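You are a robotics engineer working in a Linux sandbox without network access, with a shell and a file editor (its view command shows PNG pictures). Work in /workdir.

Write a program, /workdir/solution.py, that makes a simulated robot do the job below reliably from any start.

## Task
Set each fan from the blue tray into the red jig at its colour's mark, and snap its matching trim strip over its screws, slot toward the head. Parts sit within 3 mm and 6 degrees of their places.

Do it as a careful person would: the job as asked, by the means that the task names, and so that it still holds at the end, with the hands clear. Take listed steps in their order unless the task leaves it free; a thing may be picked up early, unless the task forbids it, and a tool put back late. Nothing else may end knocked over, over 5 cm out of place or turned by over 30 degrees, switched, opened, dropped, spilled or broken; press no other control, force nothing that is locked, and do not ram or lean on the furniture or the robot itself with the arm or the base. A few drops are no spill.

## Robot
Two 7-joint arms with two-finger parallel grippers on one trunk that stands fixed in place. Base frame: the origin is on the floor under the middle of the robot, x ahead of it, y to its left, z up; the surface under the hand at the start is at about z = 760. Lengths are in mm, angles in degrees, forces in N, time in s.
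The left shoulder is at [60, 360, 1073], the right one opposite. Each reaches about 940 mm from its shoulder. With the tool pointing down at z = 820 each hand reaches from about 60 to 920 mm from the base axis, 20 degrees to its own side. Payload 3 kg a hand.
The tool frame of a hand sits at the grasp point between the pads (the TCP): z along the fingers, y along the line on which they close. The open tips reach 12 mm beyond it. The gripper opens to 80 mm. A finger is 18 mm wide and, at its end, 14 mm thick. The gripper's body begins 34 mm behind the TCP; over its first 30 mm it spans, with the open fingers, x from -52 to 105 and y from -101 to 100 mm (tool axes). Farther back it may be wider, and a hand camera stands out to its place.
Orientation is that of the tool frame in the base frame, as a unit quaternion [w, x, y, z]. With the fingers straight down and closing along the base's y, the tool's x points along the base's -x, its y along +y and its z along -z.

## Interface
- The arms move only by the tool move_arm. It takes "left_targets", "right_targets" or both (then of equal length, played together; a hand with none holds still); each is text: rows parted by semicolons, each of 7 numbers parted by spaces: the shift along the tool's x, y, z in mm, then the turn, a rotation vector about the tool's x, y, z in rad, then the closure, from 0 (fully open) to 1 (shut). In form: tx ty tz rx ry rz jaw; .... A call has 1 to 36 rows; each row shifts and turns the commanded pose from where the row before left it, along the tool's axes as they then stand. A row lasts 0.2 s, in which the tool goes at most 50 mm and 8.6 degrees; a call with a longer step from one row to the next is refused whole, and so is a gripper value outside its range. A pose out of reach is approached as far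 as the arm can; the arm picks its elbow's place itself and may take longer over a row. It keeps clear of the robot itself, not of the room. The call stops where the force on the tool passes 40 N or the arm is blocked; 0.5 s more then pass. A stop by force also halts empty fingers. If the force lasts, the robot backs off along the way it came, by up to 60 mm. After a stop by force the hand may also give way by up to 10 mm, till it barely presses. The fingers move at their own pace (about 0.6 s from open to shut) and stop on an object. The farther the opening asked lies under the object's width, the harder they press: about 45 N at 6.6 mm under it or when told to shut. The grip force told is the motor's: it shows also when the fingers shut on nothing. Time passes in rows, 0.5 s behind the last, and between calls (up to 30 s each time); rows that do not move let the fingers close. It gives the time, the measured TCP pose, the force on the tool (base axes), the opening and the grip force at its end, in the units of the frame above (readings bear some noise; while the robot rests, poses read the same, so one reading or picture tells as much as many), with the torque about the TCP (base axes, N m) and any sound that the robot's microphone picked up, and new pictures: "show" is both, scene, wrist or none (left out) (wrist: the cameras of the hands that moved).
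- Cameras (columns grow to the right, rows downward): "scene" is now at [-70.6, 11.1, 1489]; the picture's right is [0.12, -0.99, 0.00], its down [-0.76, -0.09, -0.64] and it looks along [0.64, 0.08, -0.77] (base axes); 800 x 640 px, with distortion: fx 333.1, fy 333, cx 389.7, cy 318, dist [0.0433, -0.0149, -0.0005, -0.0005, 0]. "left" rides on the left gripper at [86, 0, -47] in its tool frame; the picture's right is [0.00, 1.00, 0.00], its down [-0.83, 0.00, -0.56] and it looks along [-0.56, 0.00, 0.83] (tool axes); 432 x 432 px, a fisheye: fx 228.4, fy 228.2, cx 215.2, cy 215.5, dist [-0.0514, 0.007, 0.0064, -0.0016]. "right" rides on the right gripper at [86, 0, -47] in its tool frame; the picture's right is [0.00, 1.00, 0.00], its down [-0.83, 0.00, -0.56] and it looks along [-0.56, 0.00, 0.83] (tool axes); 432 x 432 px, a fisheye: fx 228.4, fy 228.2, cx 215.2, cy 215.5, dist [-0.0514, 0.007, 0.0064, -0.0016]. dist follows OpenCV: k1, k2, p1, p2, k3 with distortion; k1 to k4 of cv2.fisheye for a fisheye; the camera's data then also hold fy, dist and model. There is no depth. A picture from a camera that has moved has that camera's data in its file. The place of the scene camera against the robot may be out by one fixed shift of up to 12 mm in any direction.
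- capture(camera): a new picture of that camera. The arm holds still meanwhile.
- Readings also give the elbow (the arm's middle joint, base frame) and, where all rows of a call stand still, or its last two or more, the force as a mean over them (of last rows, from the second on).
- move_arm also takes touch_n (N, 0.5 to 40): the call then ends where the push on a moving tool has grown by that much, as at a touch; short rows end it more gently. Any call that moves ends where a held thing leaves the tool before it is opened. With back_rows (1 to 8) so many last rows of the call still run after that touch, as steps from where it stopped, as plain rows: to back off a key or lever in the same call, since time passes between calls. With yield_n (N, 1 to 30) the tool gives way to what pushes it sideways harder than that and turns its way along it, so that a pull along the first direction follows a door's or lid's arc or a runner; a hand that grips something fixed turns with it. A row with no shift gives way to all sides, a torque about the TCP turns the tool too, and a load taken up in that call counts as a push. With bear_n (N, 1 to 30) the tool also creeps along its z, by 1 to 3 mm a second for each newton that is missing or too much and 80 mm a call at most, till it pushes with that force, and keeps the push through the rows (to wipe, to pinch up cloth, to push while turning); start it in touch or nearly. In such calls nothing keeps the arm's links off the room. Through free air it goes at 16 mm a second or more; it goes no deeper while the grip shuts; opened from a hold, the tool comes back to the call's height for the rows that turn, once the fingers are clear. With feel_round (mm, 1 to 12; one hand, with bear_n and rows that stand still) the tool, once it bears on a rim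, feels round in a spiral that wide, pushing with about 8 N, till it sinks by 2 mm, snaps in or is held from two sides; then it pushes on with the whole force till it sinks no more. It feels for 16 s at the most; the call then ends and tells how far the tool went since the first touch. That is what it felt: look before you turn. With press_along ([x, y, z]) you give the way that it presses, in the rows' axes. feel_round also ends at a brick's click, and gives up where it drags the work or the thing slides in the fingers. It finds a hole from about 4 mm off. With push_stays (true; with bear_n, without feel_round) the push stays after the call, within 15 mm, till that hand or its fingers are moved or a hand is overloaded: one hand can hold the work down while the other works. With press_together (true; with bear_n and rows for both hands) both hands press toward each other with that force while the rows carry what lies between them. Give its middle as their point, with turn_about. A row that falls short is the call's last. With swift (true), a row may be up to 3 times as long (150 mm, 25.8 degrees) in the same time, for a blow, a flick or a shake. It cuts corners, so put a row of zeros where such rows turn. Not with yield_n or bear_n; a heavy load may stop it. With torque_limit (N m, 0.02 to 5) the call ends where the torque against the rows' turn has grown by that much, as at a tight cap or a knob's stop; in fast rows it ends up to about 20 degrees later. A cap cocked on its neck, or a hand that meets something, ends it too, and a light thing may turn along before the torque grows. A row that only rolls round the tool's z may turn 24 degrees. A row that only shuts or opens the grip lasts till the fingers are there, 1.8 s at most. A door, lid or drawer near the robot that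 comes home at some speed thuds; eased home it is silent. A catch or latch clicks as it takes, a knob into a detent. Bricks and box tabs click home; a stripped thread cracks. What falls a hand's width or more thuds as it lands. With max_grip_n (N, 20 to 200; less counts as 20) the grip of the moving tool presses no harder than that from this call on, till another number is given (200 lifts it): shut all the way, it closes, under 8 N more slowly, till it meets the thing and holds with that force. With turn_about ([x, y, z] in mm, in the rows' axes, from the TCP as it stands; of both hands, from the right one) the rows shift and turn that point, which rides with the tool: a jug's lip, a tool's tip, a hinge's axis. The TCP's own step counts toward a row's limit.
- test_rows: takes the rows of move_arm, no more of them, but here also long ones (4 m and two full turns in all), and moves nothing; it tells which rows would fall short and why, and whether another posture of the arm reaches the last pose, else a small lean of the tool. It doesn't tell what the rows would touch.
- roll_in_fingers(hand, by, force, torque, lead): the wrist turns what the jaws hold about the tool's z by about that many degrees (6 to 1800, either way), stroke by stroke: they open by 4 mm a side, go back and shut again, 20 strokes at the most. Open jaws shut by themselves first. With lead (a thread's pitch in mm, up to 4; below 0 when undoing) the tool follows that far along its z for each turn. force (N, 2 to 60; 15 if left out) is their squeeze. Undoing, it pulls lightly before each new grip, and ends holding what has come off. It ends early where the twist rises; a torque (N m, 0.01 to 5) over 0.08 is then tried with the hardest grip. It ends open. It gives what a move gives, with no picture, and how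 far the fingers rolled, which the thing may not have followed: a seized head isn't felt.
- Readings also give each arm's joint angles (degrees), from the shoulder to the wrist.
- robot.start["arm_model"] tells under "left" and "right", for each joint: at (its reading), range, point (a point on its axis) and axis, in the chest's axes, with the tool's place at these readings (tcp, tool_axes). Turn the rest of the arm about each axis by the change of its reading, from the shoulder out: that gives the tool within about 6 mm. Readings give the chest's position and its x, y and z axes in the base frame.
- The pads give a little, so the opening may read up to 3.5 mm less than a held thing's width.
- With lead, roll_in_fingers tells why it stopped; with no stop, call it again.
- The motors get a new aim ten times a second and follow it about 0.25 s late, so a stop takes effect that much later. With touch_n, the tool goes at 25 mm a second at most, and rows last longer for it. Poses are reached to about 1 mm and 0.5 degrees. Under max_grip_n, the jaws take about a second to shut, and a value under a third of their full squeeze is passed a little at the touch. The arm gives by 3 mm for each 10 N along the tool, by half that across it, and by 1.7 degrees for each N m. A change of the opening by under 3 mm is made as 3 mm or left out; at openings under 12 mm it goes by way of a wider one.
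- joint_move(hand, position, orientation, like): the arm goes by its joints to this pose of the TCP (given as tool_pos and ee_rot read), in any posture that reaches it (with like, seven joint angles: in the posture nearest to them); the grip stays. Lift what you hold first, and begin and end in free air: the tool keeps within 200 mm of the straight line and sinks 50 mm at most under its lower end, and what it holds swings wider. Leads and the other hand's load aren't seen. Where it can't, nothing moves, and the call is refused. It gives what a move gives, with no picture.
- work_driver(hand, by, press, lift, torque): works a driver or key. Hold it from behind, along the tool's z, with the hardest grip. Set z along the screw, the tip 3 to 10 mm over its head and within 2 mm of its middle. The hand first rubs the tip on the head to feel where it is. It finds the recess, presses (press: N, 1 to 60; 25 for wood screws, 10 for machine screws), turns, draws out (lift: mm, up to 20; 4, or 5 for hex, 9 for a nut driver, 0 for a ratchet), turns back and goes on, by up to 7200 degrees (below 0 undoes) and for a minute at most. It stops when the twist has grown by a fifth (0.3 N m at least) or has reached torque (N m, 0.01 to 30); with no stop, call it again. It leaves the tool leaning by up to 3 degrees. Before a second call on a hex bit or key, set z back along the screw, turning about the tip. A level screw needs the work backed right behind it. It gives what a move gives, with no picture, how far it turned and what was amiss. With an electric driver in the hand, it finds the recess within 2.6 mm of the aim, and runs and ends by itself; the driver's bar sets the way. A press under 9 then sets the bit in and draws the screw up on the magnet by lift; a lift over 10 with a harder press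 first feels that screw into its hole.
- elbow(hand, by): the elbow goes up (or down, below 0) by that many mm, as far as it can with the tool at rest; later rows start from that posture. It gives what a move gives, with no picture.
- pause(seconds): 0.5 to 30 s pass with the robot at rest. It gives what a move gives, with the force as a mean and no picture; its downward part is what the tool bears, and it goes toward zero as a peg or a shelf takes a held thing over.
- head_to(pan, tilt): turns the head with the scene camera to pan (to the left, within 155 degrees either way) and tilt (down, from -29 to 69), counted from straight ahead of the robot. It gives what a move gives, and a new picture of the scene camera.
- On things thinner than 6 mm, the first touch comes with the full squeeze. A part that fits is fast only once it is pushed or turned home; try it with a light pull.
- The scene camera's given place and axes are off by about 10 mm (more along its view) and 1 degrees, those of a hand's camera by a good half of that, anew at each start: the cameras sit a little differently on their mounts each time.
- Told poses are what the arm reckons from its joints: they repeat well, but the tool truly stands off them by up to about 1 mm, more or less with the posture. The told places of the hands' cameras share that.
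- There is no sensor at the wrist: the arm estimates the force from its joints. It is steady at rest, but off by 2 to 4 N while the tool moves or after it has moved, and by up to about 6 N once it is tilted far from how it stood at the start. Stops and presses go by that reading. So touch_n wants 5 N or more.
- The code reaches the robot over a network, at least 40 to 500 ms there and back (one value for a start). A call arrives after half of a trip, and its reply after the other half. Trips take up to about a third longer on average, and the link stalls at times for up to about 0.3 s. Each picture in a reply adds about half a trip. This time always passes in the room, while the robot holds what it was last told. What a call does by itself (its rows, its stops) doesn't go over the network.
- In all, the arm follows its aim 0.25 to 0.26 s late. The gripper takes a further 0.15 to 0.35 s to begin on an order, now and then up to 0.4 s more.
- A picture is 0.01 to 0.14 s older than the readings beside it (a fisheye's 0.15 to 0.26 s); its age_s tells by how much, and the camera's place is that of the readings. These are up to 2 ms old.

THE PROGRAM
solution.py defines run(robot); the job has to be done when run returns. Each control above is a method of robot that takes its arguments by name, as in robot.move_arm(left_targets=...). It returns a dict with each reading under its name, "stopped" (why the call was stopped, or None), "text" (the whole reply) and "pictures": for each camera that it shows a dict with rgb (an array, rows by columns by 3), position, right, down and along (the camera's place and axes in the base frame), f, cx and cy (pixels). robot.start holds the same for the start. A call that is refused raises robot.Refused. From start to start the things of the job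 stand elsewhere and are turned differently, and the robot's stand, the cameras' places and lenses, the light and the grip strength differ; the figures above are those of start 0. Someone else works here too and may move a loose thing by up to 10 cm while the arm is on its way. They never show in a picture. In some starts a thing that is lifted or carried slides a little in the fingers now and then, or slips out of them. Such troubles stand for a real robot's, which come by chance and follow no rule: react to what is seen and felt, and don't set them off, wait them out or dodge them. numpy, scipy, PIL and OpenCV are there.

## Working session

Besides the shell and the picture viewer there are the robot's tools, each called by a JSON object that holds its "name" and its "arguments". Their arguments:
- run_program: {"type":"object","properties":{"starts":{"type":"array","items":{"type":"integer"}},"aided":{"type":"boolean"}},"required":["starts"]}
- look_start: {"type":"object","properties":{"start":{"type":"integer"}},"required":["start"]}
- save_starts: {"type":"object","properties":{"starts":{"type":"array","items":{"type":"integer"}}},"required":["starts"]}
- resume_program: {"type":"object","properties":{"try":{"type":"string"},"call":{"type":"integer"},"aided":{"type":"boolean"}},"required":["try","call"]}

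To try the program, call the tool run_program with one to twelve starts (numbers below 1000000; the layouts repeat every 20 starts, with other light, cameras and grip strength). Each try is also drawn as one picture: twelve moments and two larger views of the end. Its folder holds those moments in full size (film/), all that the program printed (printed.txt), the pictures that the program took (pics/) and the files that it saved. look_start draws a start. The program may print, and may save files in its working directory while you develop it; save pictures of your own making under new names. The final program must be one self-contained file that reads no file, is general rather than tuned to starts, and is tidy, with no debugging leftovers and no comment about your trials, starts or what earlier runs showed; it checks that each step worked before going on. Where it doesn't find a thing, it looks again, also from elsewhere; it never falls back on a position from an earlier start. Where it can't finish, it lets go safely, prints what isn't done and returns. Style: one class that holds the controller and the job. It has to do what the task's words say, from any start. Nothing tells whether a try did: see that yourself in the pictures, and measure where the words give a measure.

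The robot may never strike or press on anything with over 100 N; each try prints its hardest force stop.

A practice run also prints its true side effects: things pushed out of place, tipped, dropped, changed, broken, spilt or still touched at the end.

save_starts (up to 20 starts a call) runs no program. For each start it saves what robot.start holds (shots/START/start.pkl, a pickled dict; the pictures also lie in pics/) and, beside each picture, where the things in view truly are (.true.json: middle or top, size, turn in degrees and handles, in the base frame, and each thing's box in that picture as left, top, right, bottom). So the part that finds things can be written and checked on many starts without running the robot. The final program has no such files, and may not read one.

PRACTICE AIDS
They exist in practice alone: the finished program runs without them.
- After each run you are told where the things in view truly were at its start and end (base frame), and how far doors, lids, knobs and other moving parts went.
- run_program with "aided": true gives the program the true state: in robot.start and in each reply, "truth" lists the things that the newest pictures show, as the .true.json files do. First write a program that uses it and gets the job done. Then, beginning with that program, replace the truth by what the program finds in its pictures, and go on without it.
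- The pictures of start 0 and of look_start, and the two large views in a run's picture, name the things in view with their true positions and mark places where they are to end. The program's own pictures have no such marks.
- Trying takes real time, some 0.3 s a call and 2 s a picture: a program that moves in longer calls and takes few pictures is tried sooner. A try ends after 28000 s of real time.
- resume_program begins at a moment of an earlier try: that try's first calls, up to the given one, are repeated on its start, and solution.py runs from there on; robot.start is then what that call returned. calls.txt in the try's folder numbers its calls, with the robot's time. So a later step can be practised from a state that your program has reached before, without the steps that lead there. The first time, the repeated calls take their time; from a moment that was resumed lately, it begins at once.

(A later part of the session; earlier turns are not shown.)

```bash
cd /workdir/dev; ls; cat cfg.py; cat build.sh; wc -l main.py job.py debug.py drops.py
```

```text
ba.py
ba0.pkl
ba_fan.py
ba_jig.py
ba_strip.py
base.py
build.sh
cfg.py
collect.py
core.py
debug.py
drops.py
ev.py
exp1.py
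exp_flip.py
exp_tip.py
explore1.py
explore2.py
explore3.py
job.py
job_v1.py
job_v2.py
landed.py
main.py
main_v1.py
main_v2.py
q.py
sheet.py
show.py
st.py
state.py
t_a.py
t_b.py
t_bare.py
t_cal.py
t_col.py
t_col2.py
t_det.py
t_dim.py
t_loc.py
t_mask.py
t_nest.py
t_res.py
t_sat.py
t_shape.py
t_up.py
t_up2.py
t_y.py
t_zoom.py
vis.py
DROP = {"fan": 0.0, "trim strip": 1.0}; DROP_SEED = 2
#!/bin/sh
cd /workdir/dev; cat main.py job.py "$@" > ../solution.py; python -c "import ast;ast.parse(open('../solution.py').read())"
  387 main.py
  515 job.py
   80 debug.py
   28 drops.py
 1010 total
```

```bash
cd /workdir/dev; cat main.py
```

```text
"""Sets each fan into the jig at its colour's mark and snaps its trim strip on.

The left hand carries the fans, the right hand the strips. Each hand first calibrates its camera on the
jig's plate; parts are then placed by fitting their outlines to its pictures. Lengths are in mm, angles in
degrees, and poses are 4 x 4 matrices in the base frame.
"""
from types import SimpleNamespace

import cv2
import numpy as np
from numpy.linalg import inv, norm
from scipy.ndimage import gaussian_filter1d
from scipy.spatial.transform import Rotation


def frame(x=0.0, y=0.0, z=0.0, yaw=0.0, pitch=0.0, roll=0.0):
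    """The pose with this place and these angles."""
    pose = np.eye(4)
    pose[:3, :3] = Rotation.from_euler("ZYX", [yaw, pitch, roll], degrees=True).as_matrix()
    pose[:3, 3] = x, y, z
    return pose


def angles(pose):
    """Yaw, pitch and roll of a pose."""
    return np.degrees([np.arctan2(pose[1, 0], pose[0, 0]), np.arcsin(np.clip(-pose[2, 0], -1, 1)),
                       np.arctan2(pose[2, 1], pose[2, 2])])


def numbers(pose):
    """The arguments that make `frame` give this pose."""
    return np.r_[pose[:3, 3], angles(pose)]


def twist(six):
    """The pose made by a shift and a rotation vector."""
    pose = np.eye(4)
    pose[:3, :3] = cv2.Rodrigues(np.radians(six[3:6]))[0]
    pose[:3, 3] = six[:3]
    return pose


def apply(pose, points):
    return np.asarray(points, float) @ pose[:3, :3].T + pose[:3, 3]


def gap(one, other):
    """The distance and the angle between two poses."""
    between = inv(one) @ other
    return norm(between[:3, 3]), np.degrees(Rotation.from_matrix(between[:3, :3]).magnitude())


def near(one, other, distance, angle):
    return all(np.less_equal(gap(one, other), (distance, angle)))


def patch(xs, ys, z=0.0):
    """A grid of points on a level plane."""
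    return np.stack(np.meshgrid(xs, ys, [z], indexing="ij"), -1)[:, :, 0].astype(float)


def stadium(length, width):
    """Points and outward normals round a slot shape with round ends."""
    straight, radius = (length - width) / 2, width / 2
    along = np.linspace(-straight, straight, int(straight / 1.25) + 1)
    arc = np.linspace(-np.pi / 2, np.pi / 2, 13)[1:-1]
    side = np.tile([0.0, 1.0, 0.0], (len(along), 1))
    end = np.stack([np.cos(arc), np.sin(arc), 0 * arc], 1)
    spine = np.outer(np.r_[along, along, [straight] * len(arc), [-straight] * len(arc)], [1, 0, 0])
    normals = np.vstack([side, -side, end, -end])
    return spine + radius * normals, normals


def rectangle(length, width):
    """Points and outward normals round a rectangle."""
    xs, ys = (np.arange(1.5 - size / 2, size / 2 - 1, 3) for size in (length, width))
    rows = [(x, way * width / 2, 0, 0, way, 0) for way in (-1, 1) for x in xs]
    rows += [(way * length / 2, y, 0, way, 0, 0) for way in (-1, 1) for y in ys]
    return np.hsplit(np.array(rows, float), 2)


def prism(length, width, top, bottom, pose=np.eye(4)):
    """The corners of an upright body on a slot shape."""
    rim = stadium(length, width)[0]
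    rim = rim[np.abs(rim[:, 0]) > (length - width) / 2 - 0.1]
    return apply(pose, np.vstack([rim + (0, 0, top), rim + (0, 0, bottom)]))


DOWN = frame(pitch=180)
SIDE = {"left": 1, "right": -1}
OTHER = {"left": "right", "right": "left"}
SHOULDER = {"left": (60, 360), "right": (60, -360)}
MIDDLE_YAW = {"left": -50, "right": 50}
TIP = 12.0
COLOURS = ("yellow", "pink", "purple", "blue")

# The jig's frame lies in the middle of its plate's top face, x pointing away from the marks.
# A pattern lists boxes (x0, x1, y0, y1): first those that have the thing's colour, then those that have not.
NESTS = (-114, -38, 38, 114)
LANE = -16.0
JIG = SimpleNamespace(
    level=767.0, outline=rectangle(198, 306), shade=(7, 0.62),
    pattern=([(-72, 40, y - 14, y + 14) for y in NESTS],
             [(-72, 40, y - 8, y + 8) for y in (-152, -76, 0, 76, 152)] + [(-104, -88, -130, 130), (58, 76, -130, 130)]))

# A fan's frame lies in the middle of the dark channel that holds its screws, x pointing to the head.
FAN = SimpleNamespace(
    name="fan", hand="left", section=(24.0, 39.6), opening=38, hover=28, carry=(75, 112), grip=frame(3, 0, -10.5), levels=(36, 47),
    middle=frame(12, 0, -17.4), centre=(42, 0, -17), rolls=(0, 90, 180, -90), tilt=(9, 9), tints=(1.0, 0.5), bite=20, holds=(-9, -36, 40), clear=(-5, 720),
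    bodies=[prism(114, 24, 2.4, -37.2, frame(x=12)), prism(55, 55, 19.5, -28.5, frame(101.5, 0, -17, roll=-90))],
    blanks=[(prism(71, 9.3, 0, 0), (0, 0, 1)), (prism(55, 55, 30, 19.5, frame(101.5, 0, -17, roll=-90)), (0, 1, 0))],
    outline=stadium(71, 9.34), thickness=0.0, seat=frame(-26.3, 0, 47.3),
    shades={"yellow": (47, 0.54), "pink": (355, 0.23), "purple": (264, 0.32), "blue": (208, 0.34)},
    pattern=([(x, x + 32, y - 2.2, y + 2.2) for x in (-32, 0) for y in (-8.5, 8.5)] + [(-44, -39, -4, 4), (40, 48, -5, 5)],
             [(-33, -12, -3, 3), (-12, 12, -3, 3), (12, 33, -3, 3)]))

# A strip's frame lies in the middle of its top face, x pointing to the slot.
STRIP = SimpleNamespace(
    name="trim strip", hand="right", section=(14.4, 2.4), opening=22, hover=11, carry=(36, 61), grip=frame(0, 0, TIP - 3), levels=(0, 13, 50),
    middle=frame(0, 0, -1.2), centre=(0, 0, 0), rolls=(0, 50, -50), tilt=(16, 25), tints=(0.22, 0.65), bite=4, holds=(0, -15, 15, -30, 30), clear=(110, -275),
    bodies=[prism(85.2, 14.4, 0, -2.4)], blanks=[],
    outline=stadium(85.2, 14.4), thickness=2.2, seat=frame(0, 0, 2.4),
    shades={"yellow": (45, 0.76), "pink": (344, 0.47), "purple": (263, 0.51), "blue": (215, 0.64)},
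    pattern=([(-38, -14, -5, 5), (-14, 14, -5, 5), (14, 38, -5, 5)],
             [(-36, 36, -15, -10), (-36, 36, 10, 15), (-54, -47, -5, 5), (47, 54, -5, 5)]))


def camera_pose(picture):
    pose = frame(*picture["position"])
    pose[:3, :3] = Rotation.from_matrix(np.stack([picture[axis] for axis in ("right", "down", "along")], 1)).as_matrix()
    return pose


def make_view(picture, pose, balance=1.0):
    """A picture with its camera's pose and lens."""
    rgb = (picture["rgb"] * balance).astype(np.float32)
    return SimpleNamespace(rgb=rgb, hsv=cv2.cvtColor(cv2.GaussianBlur(rgb, (0, 0), 0.7), cv2.COLOR_RGB2HSV), pose=pose,
                           fisheye=picture["model"] == "fisheye", dist=picture["dist"],
                           focal=np.array([picture["f"], picture["fy"]]), centre=np.array([picture["cx"], picture["cy"]]))


def pixels(view, points):
    """Where points, given in the camera's frame, lie in its picture."""
    x, y, z = np.moveaxis(points, -1, 0)
    k = view.dist
    if view.fisheye:
        radius = np.maximum(np.hypot(x, y), 1e-9)
        off_axis = np.minimum(np.arctan2(radius, z), 1.3)
        square = off_axis ** 2
        scale = off_axis * (1 + square * (k[0] + square * (k[1] + square * (k[2] + square * k[3])))) / radius
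        x, y = x * scale, y * scale
    else:
        x, y = x / np.maximum(z, 1e-3), y / np.maximum(z, 1e-3)
        square = np.minimum(x * x + y * y, 3.0)
        scale = 1 + square * (k[0] + square * (k[1] + square * k[4]))
        x, y = (x * scale + 2 * k[2] * x * y + k[3] * (square + 2 * x * x),
                y * scale + 2 * k[3] * x * y + k[2] * (square + 2 * y * y))
    return np.stack([x, y], -1) * view.focal + view.centre


def sample(image, spots):
    """The image's values at these pixel positions; zero outside it."""
    spots = np.clip(spots, -9, 9999).astype(np.float32)
    if spots.ndim == 2:
        return cv2.remap(image, spots[None], None, cv2.INTER_LINEAR)[0]
    return cv2.remap(image, spots, None, cv2.INTER_LINEAR)


def values_at(view, image, pose, points):
    """The image's values at points that are given in the frame `pose`."""
    return sample(image, pixels(view, apply(inv(view.pose) @ pose, points)))


def colour_at(view, pose, points):
    return np.median(values_at(view, view.rgb, pose, points), (0, 1))


def likeness(view, shade, tints=(0.65, 0.65)):
    """How much each pixel is like a shade (hue, saturation), from 0 to 1; `tints` is how much paler and deeper it may be."""
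    hue, saturation, value = np.moveaxis(view.hsv, -1, 0)
    off_hue = ((hue - shade[0] + 180) % 360 - 180) / 20
    deeper = np.log(np.maximum(saturation, 0.01) / shade[1])
    off_saturation = deeper / np.where(deeper < 0, *tints)
    return (np.exp(-off_hue ** 4 - off_saturation ** 4) * np.clip(value / 20 - 1, 0, 1)).astype(np.float32)


def in_sight(view, past_fingers):
    """The part of a hand's picture that shows the room, with or without the band that the fingers stand in."""
    rows, columns = np.indices(view.rgb.shape[:2]) / len(view.rgb) - 0.5
    clear = (rows < 0.39) if past_fingers else (rows < 0.135) | ((np.abs(columns) > 0.255) & (rows < 0.26))
    return (clear & (np.hypot(rows, columns) < 0.527)).astype(np.float32)


def search(view, image, pattern, centre, radius, step, yaws):
    """The score and the pose of the best match of a pattern on the level plane round `centre`."""
    ticks = np.arange(-radius, radius + 1e-6, step)
    grid = patch(ticks, ticks)
    plan = values_at(view, image, frame(*centre), grid)
    middle = radius / step

    def mean_over(turned, box):
        x0, x1, y0, y1 = np.array(box) / step
        blurred = cv2.blur(turned, (int(y1 - y0) | 1, int(x1 - x0) | 1))
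        return np.roll(blurred, (-round((x0 + x1) / 2), -round((y0 + y1) / 2)), (0, 1))

    matches = []
    for yaw in yaws:
        turned = cv2.warpAffine(plan, cv2.getRotationMatrix2D((middle, middle), -yaw, 1), plan.shape)
        inside, outside = (np.array([mean_over(turned, box) for box in boxes]) for boxes in pattern)
        score = (inside.min(0) + inside.mean(0) - outside.max(0) - outside.mean(0)) / 2
        best = np.unravel_index(np.argmax(score), score.shape)
        matches.append((float(score[best]), yaw, best))
    score, yaw, best = max(matches)
    return score, frame(*centre, yaw) @ frame(*grid[best])


def facing(view, pose, outline):
    """How squarely the wall under each point of an outline faces the camera, as a cosine."""
    points, normals = outline
    rays = (inv(pose) @ view.pose)[:3, 3] - points
    return np.sum(rays * normals, 1) / norm(rays, axis=1)


def plate_edge(view, pose):
    """The outline of the jig's plate, bright on the table, where nothing coloured touches it."""
    _, saturation, value = np.moveaxis(view.hsv, -1, 0)
    coloured = cv2.dilate(((saturation > 0.3) & (saturation * value > 22)).astype(np.float32), np.ones((7, 7)))
    sharp = facing(view, pose, JIG.outline) < 0.1
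    return SimpleNamespace(view=view, image=view.rgb.mean(2), clear=in_sight(view, False) * (1 - coloured),
                           points=JIG.outline[0][sharp], normals=JIG.outline[1][sharp], contrast=6)


def part_edge(view, pose, part, colour):
    """The outline of a fan's dark channel, or that of a strip's deep colour."""
    phases = np.radians([0, 120, 240]) - np.radians(part.shades[colour][0])
    along, across = (view.rgb @ wave(phases).astype(np.float32) for wave in (np.cos, np.sin))
    depth = along - np.maximum(np.abs(across) - 0.2 * np.abs(along), 0)
    points, normals = part.outline
    lowered = np.outer(facing(view, pose, part.outline) > 0, [0, 0, part.thickness])
    return SimpleNamespace(view=view, image=-(view.rgb.mean(2) + 2 * depth) if part is FAN else np.maximum(depth, 0),
                           clear=in_sight(view, True), points=points - lowered, normals=normals, contrast=2.5)


def trace(edge, to_camera, reach):
    """Looks along the normals of an outline for the places where the edge's image falls off."""
    spots = pixels(edge.view, apply(to_camera, edge.points))
    along = pixels(edge.view, apply(to_camera, edge.points + 0.2 * np.cross([0, 0, 1], edge.normals))) - spots
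    along /= np.maximum(norm(along, axis=1, keepdims=True), 1e-9)
    across = along[:, ::-1] * [1, -1]
    outward = pixels(edge.view, apply(to_camera, edge.points + 0.2 * edge.normals)) - spots
    across *= np.sign(np.sum(outward * across, 1, keepdims=True))
    steps = np.arange(-reach - 2, reach + 2.1, 0.5)
    lines = spots[:, None] + steps[:, None] * across[:, None]
    profile = np.mean([sample(edge.image, lines + side * along[:, None]) for side in (-1.2, 0, 1.2)], 0)
    slope = -2 * gaussian_filter1d(profile, 1.3, axis=1, order=1)
    height = profile - profile.min(1, keepdims=True)
    crests = (slope > np.roll(slope, 1, 1)) & (slope >= np.roll(slope, -1, 1)) & (slope > edge.contrast)
    peak = np.argmax((crests * slope * height ** 2)[:, 4:-4], 1) + 4
    before, top, after = (slope[np.arange(len(peak)), peak + k] for k in (-1, 0, 1))
    crest = crests[np.arange(len(peak)), peak]
    offset = steps[peak] + 0.25 * (before - after) / np.minimum(before - 2 * top + after, -1e-6)
    found = spots + np.where(crest, offset, 0)[:, None] * across
    seen = sample(edge.clear, found) > 0.99
    good = seen & crest
    return edge.points[good], found[good], across[good], int(seen.sum())


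def fit_edges(edges, place, spread, reaches):
    """Fits outlines to pictures, looking ever fewer pixels (`reaches`) to their sides.

    place(unknowns) gives each edge's model-to-camera pose, and spread is how far each unknown may be off zero.
    Blur may swell an outline by a fraction of a pixel, which is fitted too.
    Returns the unknowns, the number of outline points that agree, and the number of those in sight.
    """
    spread = np.r_[spread, 0.3]
    scaled = np.zeros(len(spread))
    for reach in reaches:
        traces = [trace(edge, pose, reach) for edge, pose in zip(edges, place((scaled * spread)[:-1]))]

        def misses(guess):
            *unknowns, swell = guess * spread
            return np.concatenate([np.sum((pixels(edge.view, apply(pose, points)) - found) * across, 1) + swell
                                   for edge, pose, (points, found, across, _) in zip(edges, place(unknowns), traces)])

        miss = misses(scaled)
        slopes = np.stack([(misses(scaled + 0.01 * unit) - miss) / 0.01 for unit in np.eye(len(scaled))], 1)
        noise = 0.2 * reach
        step = np.zeros(len(scaled))
        for softness in (4, 2, 1, 1, 1):
            weight = 1 / (noise ** 2 * (1 + ((miss + slopes @ step) / (softness * noise)) ** 2))
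            normal = slopes.T @ (weight[:, None] * slopes) + np.eye(len(scaled))
            step = -np.linalg.solve(normal, slopes.T @ (weight * miss) + scaled)
        scaled += step
    return (scaled * spread)[:-1], int(np.sum(np.abs(misses(scaled)) < 0.8)), sum(seen for *_, seen in traces)


def measure(views, part, colour, guess, spread, reaches=(8, 5, 3, 2, 2)):
    """A part's pose fitted to views from a guess, and the share of its outline that agrees with them."""
    edges = [part_edge(view, guess, part, colour) for view in views]
    change, agreeing, _ = fit_edges(edges, lambda six: [inv(view.pose) @ guess @ twist(six) for view in views], spread, reaches)
    return guess @ twist(change), agreeing / (len(views) * len(part.outline[0]))


def headed(view, part, colour, pose):
    """The pose or its reverse, whichever points with its x to the fan's head or to the strip's slot."""
    ways = (pose, pose @ frame(yaw=180))
    if part is FAN:
        image = likeness(view, FAN.shades[colour])
        places = (patch(range(50, 62, 2), range(-5, 6, 2), 2), patch(range(85, 110, 4), range(-18, 19, 4), 8))
        ahead, behind = (sum(values_at(view, image, way, points).mean() for points in places) for way in ways)
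    else:
        slots = (values_at(view, view.rgb, way, patch(np.arange(26, 36.1, 0.5), range(-2, 3))).mean(1) for way in ways)
        ahead, behind = (np.abs(slot - np.linspace(slot[0], slot[-1], len(slot))).sum(1).max() for slot in slots)
    return ways[int(behind > ahead)]


def shows_clips(view, pose):
    """Whether a strip shows the clips of its underside, which darken its middle against its edges."""
    bright = values_at(view, view.rgb.mean(2), pose, patch(np.arange(-24, 24.1, 0.5), (-5.5, 5.5, -1.5, 0, 1.5)))
    return gaussian_filter1d(bright[:, 2:].mean(1) / (bright[:, :2].min(1) + 1), 2).min() < 0.8


def detect(view, part, colour, centre, radius, heights):
    """The pose of a part that lies upright round `centre` at about one of these heights, or None."""
    image = likeness(view, part.shades[colour])
    standing_out = view.rgb.mean(2) + 1 if part is FAN else view.hsv[..., 1] + 0.01
    image *= (standing_out / cv2.dilate(standing_out, np.ones((11, 11)))) ** 2
    matches = [search(view, image, part.pattern, (*centre[:2], height), radius + 60, 1.5, range(-88, 92, 4)) for height in heights]
    fits = [measure([view], part, colour, guess, (4, 4, 8, 1, 3, 4), (4, 3, 2, 2)) for score, guess in matches if score > 0.25]
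    pose, share = max(fits, key=lambda fit: fit[1], default=(None, 0))
    return headed(view, part, colour, pose) if share > 0.6 else None


def locate(views, part, colour, centre, radius, heights):
    """The pose of a part that may lie any way round, found by its silhouettes, and how well they agree, up to 1."""
    ticks = np.linspace(-radius - 130, radius + 130, 300)
    step, grid = ticks[1] - ticks[0], patch(ticks, ticks) + centre
    plans = [values_at(view, (2 * likeness(view, part.shades[colour], part.tints) - 1) * in_sight(view, False), np.eye(4), grid)
             for view in views]
    pieces = [(corners, None) for corners in part.bodies] + part.blanks
    drawn = np.zeros(grid.shape[:2], np.uint8)

    def agreement(sixes):
        turns = Rotation.from_euler("ZYX", sixes[:, 3:], degrees=True).as_matrix().transpose(0, 2, 1)
        gained, covered = np.zeros((2, len(sixes)))
        for view, plan in zip(views, plans):
            eye, shapes = view.pose[:3, 3], []
            for corners, outward in pieces:
                rays = (corners - part.middle[:3, 3]) @ turns + sixes[:, None, :3] - eye
                spots = eye + rays * (centre[2] - eye[2]) / np.minimum(rays[..., 2:], -20) - grid[0, 0]
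                shown = np.ones(len(sixes)) if outward is None else np.sum(rays[:, 0] * (outward @ turns), 1) < 0
                shapes.append((np.int32(spots[..., 1::-1] * 16 / step), shown, int(outward is None)))
            for k in range(len(sixes)):
                drawn[:] = 0
                for spots, shown, ink in shapes:
                    if shown[k]:
                        cv2.fillConvexPoly(drawn, cv2.convexHull(spots[k]), ink, shift=4)
                area = cv2.countNonZero(drawn)
                gained[k] += area * cv2.mean(plan, drawn)[0]
                covered[k] += area
        return np.c_[sixes, gained, gained / (covered + 1)]

    rng = np.random.default_rng(0)
    eye, finds = views[0].pose[:3, 3], []
    likely = grid[(cv2.erode(plans[0], np.ones((3, 3))) > 0.3) & (norm(grid - centre, axis=2) < radius)]
    for roll in part.rolls if len(likely) else ():
        rays = rng.choice(likely, 1000) - eye
        places = eye + rays * (rng.uniform(*heights, (1000, 1)) - eye[2]) / rays[:, 2:]
        tried = agreement(np.c_[places, rng.uniform((-180, -15, roll - 15), (180, 15, roll + 15), (1000, 3))])
        for size in np.geomspace(1, 0.04, 18):
            best = tried[np.argsort(-tried[:, 6])[:int(20 * size) + 2]]
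            changes = size * rng.normal(0, (10, 10, 10, 10, 10, 20), (90, 6)) * (rng.random((90, 6)) < 0.5)
            tried = np.vstack([best, agreement(rng.choice(best, 90)[:, :6] + changes)])
        finds.append(tried[np.argmax(tried[:, 6])])
    *six, _, share = max(finds, key=lambda find: find[6], default=np.zeros(8))
    return frame(*six) @ inv(part.middle), share


def identify(views, part, colour, centre, radius, heights):
    """The pose of a part that lies round `centre`: by its outline where that shows, else by its silhouettes; or None."""
    located, share = locate(views, part, colour, centre, radius, (heights[0] - 40, heights[-1] + 35))
    guesses = [located] + [detect(view, part, colour, centre, radius, heights) for view in views]
    fits = [measure(views, part, colour, guess, (5, 5, 5, 15, 6, 4), (10, 6, 4, 3, 2, 2)) for guess in guesses if guess is not None]
    pose, agreeing = max(fits, key=lambda fit: fit[1])
    if agreeing > 0.5:
        return headed(views[-1], part, colour, pose)
    return located if share > (0.5 if part is FAN else 0.7) else None
```

```bash
cd /workdir/dev; cat job.py
```

```text
def squared(pose, pitched=True):
    """The pose without its roll, and without its pitch unless that is wanted."""
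    yaw, pitch, _ = angles(pose)
    return frame(*pose[:3, 3], yaw, pitch * pitched)


def raised(pose, by):
    return frame(z=by) @ pose


def lies_level(part, pose):
    return all(np.abs(angles(pose)[1:]) < part.tilt)


def wrist_yaw(hand, yaw):
    """A yaw as the wrist gets there, within half a turn of the middle of its range."""
    return (yaw - MIDDLE_YAW[hand] + 180) % 360 - 180 + MIDDLE_YAW[hand]


def way_round(hand, pose):
    """No turn, or half a turn where gripping along the pose's x would bring the wrist near its stops."""
    return frame(yaw=180 * (abs(wrist_yaw(hand, angles(pose)[0]) - MIDDLE_YAW[hand]) > 115))


class FanJob:
    """The controller of the two arms, and the job. A step that fails its check raises RuntimeError."""

    def __init__(self, robot):
        self.robot = robot
        self.reading = robot.start
        self.heard = ""
        self.closure = dict.fromkeys(SIDE, 0.0)
        self.mount = {hand: inv(self.tool(hand)) @ camera_pose(robot.start["pictures"][hand]) for hand in SIDE}
        self.balance = dict.fromkeys(SIDE, 1.0)
        self.jig = {}
        self.nest = {}
        self.last_seen = {}
        self.misses = 0
        self.taken_at = {}
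        self.set_fans = set()
        self.seats = {}
        self.snapped = set()

    # Moving and looking

    def tool(self, hand):
        w, x, y, z = self.reading[f"{hand}_ee_rot"]
        pose = frame(*self.reading[f"{hand}_tool_pos"])
        pose[:3, :3] = Rotation.from_quat([x, y, z, w]).as_matrix()
        return pose

    def send(self, hand, rows, **options):
        """Plays rows of shifts and turns, and tells why they were stopped, if they were."""
        for first in range(0, len(rows), 36):
            text = "; ".join(" ".join(f"{number:.5f}" for number in (*row, self.closure[hand])) for row in rows[first:first + 36])
            self.reading = self.robot.move_arm(**{f"{hand}_targets": text}, **options)
            self.heard += str(self.reading.get("heard") or "")
            if self.reading["stopped"]:
                break
        return self.reading["stopped"]

    def move(self, hand, *stations, step=35.0, **options):
        """Takes the tool straight from one pose to the next, and tells why it was stopped, if it was."""
        poses = [self.tool(hand)]
        for station in stations:
            begin, end = numbers(poses[-1] @ DOWN), numbers(station @ DOWN)
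            begin[3], end[3] = wrist_yaw(hand, begin[3]), wrist_yaw(hand, end[3])
            count = int(max(norm((end - begin)[:3]) / step, np.abs(end - begin)[3:].sum() / 8)) + 1
            poses += [frame(*six) @ DOWN for six in np.linspace(begin, end, count + 1)[1:]] + [station]
        ways = [inv(one) @ other for one, other in zip(poses, poses[1:])]
        return self.send(hand, [(*way[:3, 3], *Rotation.from_matrix(way[:3, :3]).as_rotvec()) for way in ways], **options)

    def follow(self, hand, *stations, step=35.0, within=8.0):
        """Takes the tool along a way that is expected to be free."""
        stopped = self.move(hand, *stations, step=step)
        if stopped:
            raise RuntimeError(stopped.split(";")[0])
        if not near(self.tool(hand), stations[-1], within, within):
            raise RuntimeError(f"the {hand} arm does not reach there")

    def go(self, hand, pose, within=8.0):
        """Takes the tool to a pose through free air, passing high over the parts where the way is long."""
        here, height = self.tool(hand), JIG.level + 130
        far = norm((here - pose)[:2, 3]) > 50 or gap(here, pose)[1] > 20
        over = [raised(end, height - end[2, 3]) for end in (here, pose) if far and end[2, 3] < height - 10]
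        self.follow(hand, *over, pose, within=within)

    def lower(self, hand, pose, force=10):
        """Takes the tool gently to a pose where it may meet something, and tells whether it got there."""
        self.move(hand, pose, step=4, touch_n=force)
        return near(self.tool(hand), pose, 2.5, 3)

    def lift(self, hand, by):
        self.follow(hand, raised(self.tool(hand), by), step=25)

    def fingers(self, hand, opening):
        self.closure[hand] = 1 - opening / 80
        self.send(hand, [(0,) * 6] * 5)

    def look(self, hand, pose=None):
        """A view from the hand's camera, taken from as near to a pose as the tool gets, or from where it stands."""
        if pose is not None:
            self.go(hand, pose, within=np.inf)
        self.reading = self.robot.pause(seconds=0.5)
        picture = self.robot.capture(camera=hand)["pictures"][hand]
        view = make_view(picture, self.tool(hand) @ self.mount[hand], self.balance[hand])
        view.tool = self.tool(hand)
        return view

    def unwind(self, hand):
        """Brings an arm whose shoulder has wound itself up back to the posture that it started in."""
        joints = f"{hand}_joint angles"
        if np.abs(self.reading[joints][1:3]).max() > 72:
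            self.move(hand, raised(self.tool(hand), max(JIG.level + 200 - self.tool(hand)[2, 3], 0)))
            self.reading = self.robot.joint_move(hand=hand, position=apply(self.jig[hand], (-40, 200 * SIDE[hand], 250)).tolist(),
                                                 orientation=[0, 0, 1, 0], like=list(self.robot.start[joints]))

    def park(self, hand):
        """Takes a hand up and out to its own side."""
        pose = frame(420, self.jig[hand][1, 3] + 400 * SIDE[hand], 1020) @ DOWN
        self.unwind(hand)
        if not near(self.tool(hand), pose, 20, 10):
            self.go(hand, pose)

    # The jig

    def find_jig(self):
        """Finds the jig roughly with the scene camera."""
        picture = self.robot.start["pictures"]["scene"]
        for pan in (0, 30, -30, None):
            view = make_view(picture, camera_pose(picture))
            score, pose = search(view, likeness(view, JIG.shade), JIG.pattern, (550, 0, JIG.level + 13), 600, 4, range(-88, 92, 4))
            if score > 0.7:
                self.jig = {hand: raised(pose, -13) for hand in SIDE}
                return
            if pan is None:
                raise RuntimeError("the jig is not in sight")
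            for hand, side in SIDE.items():
                self.go(hand, frame(350, 520 * side, 1080) @ DOWN)
            picture = self.robot.head_to(pan=pan, tilt=50)["pictures"]["scene"]

    def fit_camera(self, hand, views, reaches, height_spread):
        """Fits the camera's place on the hand and the plate's pose to views of the plate; gives the share that agrees."""
        jig, mount = self.jig[hand], self.mount[hand]
        for view in views:
            view.pose = view.tool @ mount
        spread = [8, 8, 12, 0.8, 0.8, 0.8, 12, 12, height_spread, 0.1, 0.1, 2] + [0.25, 0.25, 0.25, 0.05, 0.05, 0.05] * len(views)

        def place(x):
            return [inv(view.pose @ twist(x[12 + 6 * k:]) @ twist(x[:6])) @ jig @ twist(x[6:12]) for k, view in enumerate(views)]

        change, agreeing, seen = fit_edges([plate_edge(view, jig) for view in views], place, spread, reaches)
        self.mount[hand], self.jig[hand] = mount @ twist(change[:6]), jig @ twist(change[6:12])
        return agreeing / max(seen, 1)

    def calibrate(self, hand):
        """Looks at the plate from several sides and touches it, to learn where it and the camera truly are."""
        side = SIDE[hand]
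        self.closure[hand] = 1.0
        views = [self.look(hand, self.jig[hand] @ frame(10, 0, 170) @ DOWN)]
        score, pose = search(views[0], likeness(views[0], JIG.shade), JIG.pattern, raised(self.jig[hand], 13)[:3, 3], 260, 2,
                             angles(self.jig[hand])[0] + np.arange(-8, 9))
        if score < 0.5:
            raise RuntimeError("the jig is not under the hand")
        self.jig[hand] = raised(pose, -13)
        self.fit_camera(hand, views, (16, 8, 4, 2), 10)
        for spot in (frame(0, 0, 120, 70 * side), frame(10, 110 * side, 130), frame(0, 0, 120, -70 * side), frame(72, 76 * side, 55)):
            views.append(self.look(hand, self.jig[hand] @ spot @ DOWN))
            self.fit_camera(hand, views, (24, 14, 8, 4, 2), 10)
        touched = self.move(hand, raised(self.tool(hand), -80), step=1.5, touch_n=7)
        missed = self.tool(hand)[2, 3] - TIP - self.jig[hand][2, 3]
        self.lift(hand, 100)
        self.jig[hand], self.mount[hand] = raised(self.jig[hand], missed), frame(z=-missed) @ self.mount[hand]
        if not touched or self.fit_camera(hand, views, (6, 3, 2, 2), 0.05) < 0.8:
            raise RuntimeError("the plate is not felt where it is seen")
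        for view in views:
            view.pose = view.tool @ self.mount[hand]
        grey = colour_at(views[0], self.jig[hand], patch(range(55, 90, 5), range(-120, 121, 10)))
        self.balance[hand] = grey.mean() / grey
        self.read_marks(hand, views[0])

    def read_marks(self, hand, view):
        """Gives each colour the nest whose mark has it."""
        marks = [colour_at(view, self.jig[hand], patch(range(-94, -85), range(y - 12, y + 13, 2))) for y in NESTS]
        hues = cv2.cvtColor(np.float32([marks * self.balance[hand]]), cv2.COLOR_RGB2HSV)[0, :, 0]
        for colour in COLOURS:
            off = np.abs((hues - FAN.shades[colour][0] + 180) % 360 - 180)
            if off.min() < 25:
                self.nest.setdefault(colour, NESTS[np.argmin(off)])

    def home(self, hand, colour):
        """The pose of a fan that lies home in its nest."""
        return self.jig[hand] @ frame(y=self.nest[colour]) @ FAN.seat

    def stance(self, hand, colour):
        """How the tool stands to a part: straight down, or leaning where that brings a far nest within reach."""
        distance = norm(self.home(hand, colour)[:2, 3] - SHOULDER[hand])
        return frame(pitch=-np.interp(distance, (740, 800), (0, 11))) @ DOWN

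    def views_of(self, hand, colour, pose):
        """Two views of a place on top of a fan, steep and slanting."""
        return [self.look(hand, pose @ frame(x, 0, z) @ self.stance(hand, colour)) for x, z in ((35, 65), (0, 32))]

    # Finding and taking parts

    def heights(self, part):
        return self.jig[part.hand][2, 3] + np.array(part.levels)

    def places(self, part):
        """Places to look at, all along the table, beginning with the one where the part is kept."""
        return [self.jig[part.hand] @ frame(y=aside * SIDE[part.hand]) for aside in (320, 140, 500, -40, -220)]

    def look_down(self, hand, place, ahead, aside, height):
        x, _, level = self.jig[hand][:3, 3]
        return self.look(hand, frame(min(place[0] + ahead, x + 160), place[1] + aside, level + height) @ DOWN)

    def survey(self, part, colour):
        """The pose of a part that lies where it is kept, or None."""
        centre = self.places(part)[0][:3, 3]
        return detect(self.look_down(part.hand, centre, 0, 0, 210), part, colour, centre, 200, self.heights(part))

    def find(self, part, colour):
        """The pose of a part, wherever and however it lies."""
        hand, level = part.hand, self.jig[part.hand][2, 3]
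        known = [self.last_seen[part.name, colour]] if (part.name, colour) in self.last_seen else []
        for pose in known + self.places(part):
            for height, radius in ((190, 150), (135, 50)):
                centre = np.r_[apply(pose, part.centre)[:2], level + 25]
                views = [self.look_down(hand, centre, ahead, aside, height) for ahead, aside in ((25, -70), (25, 70), (70, 0))]
                pose = identify(views, part, colour, centre, radius, self.heights(part))
                if pose is None:
                    break
            else:
                self.last_seen[part.name, colour] = pose
                return pose
        raise RuntimeError("it is not in sight")

    def grip_on(self, part, colour, pose):
        """The tool's pose for gripping an upright part."""
        return squared(pose) @ part.grip @ self.stance(part.hand, colour) @ way_round(part.hand, pose)

    def approach(self, part, colour, expected):
        """Brings the open fingers close over a part, and gives its pose as measured from there."""
        hand = part.hand
        self.last_seen[part.name, colour] = expected
        self.closure[hand] = 1 - part.opening / 80
        spot = self.grip_on(part, colour, squared(expected, pitched=False)) @ frame(x=-35)
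        above = self.look(hand, raised(spot, max(70, JIG.level + 85 - spot[2, 3])))
        pose = detect(above, part, colour, expected[:3, 3], 40, [expected[2, 3], *self.heights(part)])
        if pose is None or not near(expected, pose, 20, 15):
            pose, share = measure([above], part, colour, expected, (2, 2, 2, 2, 2, 2))
            if share < 0.6:
                raise RuntimeError("it is no longer where it was seen")
        close = raised(self.grip_on(part, colour, pose), part.hover + 3)
        self.follow(hand, raised(close, 45))
        self.lower(hand, close)
        views = [above, self.look(hand)]
        pose, share = measure(views, part, colour, squared(pose), (3, 3, 5, 1, 4, 3))
        if share < 0.7:
            raise RuntimeError("its place could not be measured")
        return pose @ part.middle @ frame(roll=180 * (part is STRIP and shows_clips(views[1], pose))) @ inv(part.middle)

    def holds(self, hand, part):
        return -4 < self.reading[f"{hand}_gripper_width"] - part.section[0] < 1.5

    def in_hand(self, part, colour, guess):
        """The held part's pose in the tool's frame, as the hand's camera shows it now."""
        view = self.look(part.hand)
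        fits = [measure([view], part, colour, view.tool @ guess @ frame(x=along, pitch=pitch), (4, 1, 4, 0.5, 5, 2), (6, 4, 3, 2, 2))
                for along in (0, -5, 5, -10, 10) for pitch in (0, -8, 8)]
        pose, share = next(fit for fit in fits if fit[1] > max(share for _, share in fits) - 0.08)
        if share < 0.5 or not self.holds(part.hand, part):
            raise RuntimeError("it does not lie in the fingers as it should")
        return inv(view.tool) @ pose

    def take(self, part, colour, pose):
        """Grips an upright part. Gives its pose in the tool's frame, and the pose that the camera shows for that."""
        hand = part.hand
        if not self.lower(hand, self.grip_on(part, colour, pose), 8):
            raise RuntimeError("something is in the fingers' way")
        self.fingers(hand, 0)
        self.taken_at[hand] = self.tool(hand)
        if not self.holds(part.hand, part):
            raise RuntimeError("the fingers did not close on it")
        held = inv(self.tool(hand)) @ squared(pose)
        shown = self.in_hand(part, colour, held)
        across = inv(held) @ shown
        self.misses = 0
        return held @ frame(y=across[1, 3], yaw=angles(across)[0]), shown

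    def grab(self, part, pose, width, height):
        """Grips a part wherever there is room for the fingers; `pose` is at its middle, with z about upward."""
        hand, room = part.hand, part.opening - part.section[0]
        self.closure[hand] = 1 - (width + room) / 80
        for along in part.holds:
            grip = pose @ frame(along, 0, height / 2 + TIP - part.bite) @ way_round(hand, pose) @ DOWN
            self.go(hand, grip @ frame(z=-60))
            self.lower(hand, grip)
            if near(self.tool(hand), grip, part.bite / 2, 5):
                self.fingers(hand, 0)
                self.taken_at[hand] = self.tool(hand)
                if self.reading[f"{hand}_gripper_width"] > width - 6:
                    return inv(self.tool(hand)) @ pose
                self.fingers(hand, width + room)
            self.follow(hand, grip @ frame(z=-60))
        raise RuntimeError("there is no room for the fingers beside it")

    def clear_away(self, part, colour, pose):
        """Puts a part on a clear place; one that lies on its side is tipped so far that it settles upright."""
        hand = part.hand
        quarters = round(angles(pose)[2] / 90) if part is FAN else 2 * round(angles(pose)[2] / 180)
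        lying = numbers(pose @ part.middle @ frame(roll=-90 * quarters))
        lying[4:] = np.clip(lying[4:], -25, 25)
        held = self.grab(part, frame(*lying), *np.roll(part.section, quarters))
        self.misses = 0
        self.move(hand, raised(self.tool(hand), 40), step=4, touch_n=20)
        if abs(quarters) == 2:
            return self.turn_over(part, colour, held)
        goal = self.jig[hand] @ frame(*part.clear, 0, 90 * (quarters or -SIDE[hand]), 15 * abs(quarters), -58 * quarters) @ inv(held)
        try:
            self.go(hand, raised(goal, 120))
            self.lower(hand, raised(goal, 72 if quarters else -15))
        finally:
            self.last_seen[part.name, colour] = self.tool(hand) @ held @ inv(part.middle)
        self.fingers(hand, 80 if quarters else part.opening)
        self.follow(hand, self.tool(hand) @ frame(z=-70))

    def turn_over(self, part, colour, held):
        """Passes an upside-down part to the other hand, which takes it from behind and lays it down the right way up."""
        giver, taker = part.hand, OTHER[part.hand]
        width, height = part.section
        self.go(giver, self.jig[giver] @ frame(z=200, roll=-90 * SIDE[giver]) @ DOWN)
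        along = next(x for x in part.holds if abs(x - inv(held)[0, 3]) > 24)
        hold = frame(along, 0, height / 2 + TIP - part.bite - 3, 180 * (held[0, 0] > 0)) @ DOWN
        grip = self.jig[taker] @ inv(self.jig[giver]) @ self.tool(giver) @ held @ frame(roll=180) @ hold
        rest = self.home(taker, colour) if part is FAN else self.crosswise(taker, hold, self.nest[colour], 57)
        self.taken_at[taker] = rest @ part.middle @ hold
        self.closure[taker] = 1 - (width + 20) / 80
        try:
            self.go(taker, grip @ frame(z=-70))
            self.lower(taker, grip)
            self.fingers(taker, 0)
            if not self.holds(taker, part):
                raise RuntimeError("the other hand did not get hold of it")
            self.fingers(giver, width + 20)
            self.last_seen[part.name, colour] = rest
            self.follow(giver, self.tool(giver) @ frame(z=-200), within=100)
            self.park(giver)
        finally:
            self.let_go(taker)
            self.park(taker)

    def pick(self, part, colour):
        """Finds a part and takes it, first laying it out afresh where it lies awkwardly. Gives what `take` gives."""
        pose = None if (part.name, colour) in self.last_seen else self.survey(part, colour)
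        for _ in range(4):
            if pose is None:
                pose = self.find(part, colour)
            if lies_level(part, pose) and self.misses < 2:
                self.misses += 1
                pose = self.approach(part, colour, pose)
                if lies_level(part, pose):
                    return self.take(part, colour, pose)
            self.clear_away(part, colour, pose)
            pose = None
        raise RuntimeError("it does not come to lie upright")

    def crosswise(self, hand, held, y, z):
        """The pose of a held part in the lane that runs along the row of nests."""
        return self.jig[hand] @ frame(LANE, y, z, -90 * SIDE[hand] + 180 * (held[0, 0] > 0))

    def clear_to(self):
        """How far to the left a part may be carried along the lane before it comes near a fan."""
        return min((self.nest[colour] for colour in self.set_fans), default=NESTS[-1] + 76) - 66

    def carry(self, part, colour, held, goal):
        """Carries a held part to a pose, end first and no higher than the fans ask for, so that it cannot fall far."""
        hand = part.hand
        here = self.tool(hand) @ held
        (_, y0, z0), (_, y1, z1) = apply(inv(self.jig[hand]), [here[:3, 3], goal[:3, 3]])
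        clear_to = self.clear_to()
        first, last = max(part.carry[int(y0 > clear_to)], z0 + 22), max(part.carry[int(y1 > clear_to)], z1)
        step_at = np.clip(clear_to, *sorted((y0, y1)))
        lane = [self.crosswise(hand, held, y, z) for y, z in ((y0, first), (step_at, first), (step_at, last), (y1, last))]
        stations = [raised(here, first - z0), *(lane if abs(y1 - y0) > 30 else [raised(goal, max(first, last) - z1)]), raised(goal, last - z1), goal]
        try:
            self.follow(hand, *(station @ inv(held) for station in stations), step=25)
        finally:
            self.last_seen[part.name, colour] = self.tool(hand) @ held

    def after_slide(self, part, colour, held, shown):
        """The held part's pose in the tool's frame, corrected if the camera shows that it has slid since it was taken."""
        now = self.in_hand(part, colour, shown)
        before, after = (apply(inv(self.mount[part.hand]) @ pose, part.outline[0]) for pose in (shown, now))
        swing = norm(np.cross(before, after), axis=1) / (norm(before, axis=1) * norm(after, axis=1))
        return held @ inv(shown) @ now if np.degrees(swing.max()) > 0.6 else held

    def let_go(self, hand):
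        """Puts what a hand holds down where it was taken, and draws the hand up."""
        self.unwind(hand)
        if self.closure[hand] == 1 and self.reading[f"{hand}_gripper_width"] > 5:
            self.go(hand, raised(self.taken_at[hand], 30))
            self.move(hand, raised(self.taken_at[hand], -3), step=3, touch_n=7)
            self.fingers(hand, self.reading[f"{hand}_gripper_width"] + 10)
        self.move(hand, raised(self.tool(hand), max(JIG.level + 130 - self.tool(hand)[2, 3], 10)), step=20)

    # The job

    def set_fan(self, colour):
        """Sets a fan into its nest and sees that it lies there."""
        hand, home = FAN.hand, self.home(FAN.hand, colour)
        held, shown = self.pick(FAN, colour)
        self.carry(FAN, colour, held, raised(home, FAN.hover))
        for along in (0, 1.5, -1.5, 3, -3):
            goal = home @ frame(x=along) @ inv(self.after_slide(FAN, colour, held, shown))
            self.follow(hand, raised(goal, FAN.hover))
            self.move(hand, raised(goal, -3), step=2.5, touch_n=10)
            if self.tool(hand)[2, 3] < goal[2, 3] + 2.5:
                break
            self.follow(hand, raised(goal, FAN.hover))
        else:
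            raise RuntimeError("it does not go into its nest")
        self.fingers(hand, FAN.opening)
        self.last_seen[FAN.name, colour] = home
        self.lift(hand, 45)
        self.fan_in_nest(hand, colour)
        self.set_fans.add(colour)

    def fan_in_nest(self, hand, colour):
        """The measured pose of a fan that lies home in its nest."""
        home = self.home(hand, colour)
        pose, share = measure(self.views_of(hand, colour, home), FAN, colour, home, (2, 2, 2, 0.3, 2, 1))
        if share < 0.6 or not near(pose, home, 2.5, 2):
            raise RuntimeError("the fan does not lie home in its nest")
        return home @ frame(*(inv(home) @ pose)[:2, 3], 0, angles(inv(home) @ pose)[0])

    def strip_in_seat(self, colour, seat):
        """Whether a strip lies in its seat, the right way round."""
        views = self.views_of(STRIP.hand, colour, seat)
        pose, share = measure(views, STRIP, colour, raised(seat, 1), (3, 2, 2, 0.5, 2, 3))
        self.last_seen[STRIP.name, colour] = pose
        off = numbers(inv(seat) @ headed(views[0], STRIP, colour, pose))
        return share > 0.6 and norm(off[:2]) < 2.5 and abs(off[3]) < 3

    def press(self, colour, seat):
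        """Presses a strip with the shut fingertips; tells whether it snapped."""
        hand = STRIP.hand
        self.fingers(hand, 0)
        for along, force in ((-10, 28), (8, 32), (-28, 32)):
            spot = seat @ frame(along, 0, TIP) @ self.stance(hand, colour)
            self.go(hand, raised(spot, 10))
            self.move(hand, raised(spot, -force / 2), step=1.5, touch_n=force)
            self.lift(hand, 30)
            if "snap" in self.heard:
                return True
        return False

    def fit_strip(self, colour):
        """Lays a strip into its fan's seat and presses it home."""
        hand = STRIP.hand
        if colour not in self.seats:
            self.closure[hand] = 1 - STRIP.opening / 80
            self.seats[colour] = self.fan_in_nest(hand, colour) @ STRIP.seat
        seat = self.seats[colour]
        self.heard = ""
        held, shown = self.pick(STRIP, colour)
        self.carry(STRIP, colour, held, self.crosswise(hand, held, self.clear_to() - 2, STRIP.carry[0]))
        held = self.after_slide(STRIP, colour, held, shown)
        self.carry(STRIP, colour, held, raised(seat, STRIP.hover))
        self.lower(hand, raised(seat, 2) @ inv(held), 8)
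        self.fingers(hand, 20)
        self.lift(hand, 20)
        if not self.strip_in_seat(colour, seat):
            raise RuntimeError("it has not dropped into its seat")
        if not self.press(colour, seat):
            raise RuntimeError("it does not snap")
        self.snapped.add(colour)

    def attempt(self, step, part, colour):
        """Tries a step until it has worked, a few times at the most."""
        self.misses = 0
        for _ in range(7):
            try:
                return step(colour)
            except (RuntimeError, self.robot.Refused) as trouble:
                print(f"The {colour} {part.name}: {trouble}.")
                self.let_go(part.hand)

    def work(self):
        self.find_jig()
        self.park("left")
        self.calibrate("right")
        self.park("right")
        self.calibrate("left")
        for colour in sorted(self.nest, key=self.nest.get, reverse=True):
            self.attempt(self.set_fan, FAN, colour)
            self.park("left")
            if colour in self.set_fans:
                self.attempt(self.fit_strip, STRIP, colour)
                self.park("right")

    def run(self):
        try:
            self.work()
        except (RuntimeError, self.robot.Refused) as trouble:
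            print(f"Stopped: {trouble}.")
        for colour in COLOURS:
            if colour not in self.snapped:
                print(f"Not done: the {colour} fan", "has no strip snapped on." if colour in self.set_fans else "is not in the jig.")


def run(robot):
    FanJob(robot).run()
```

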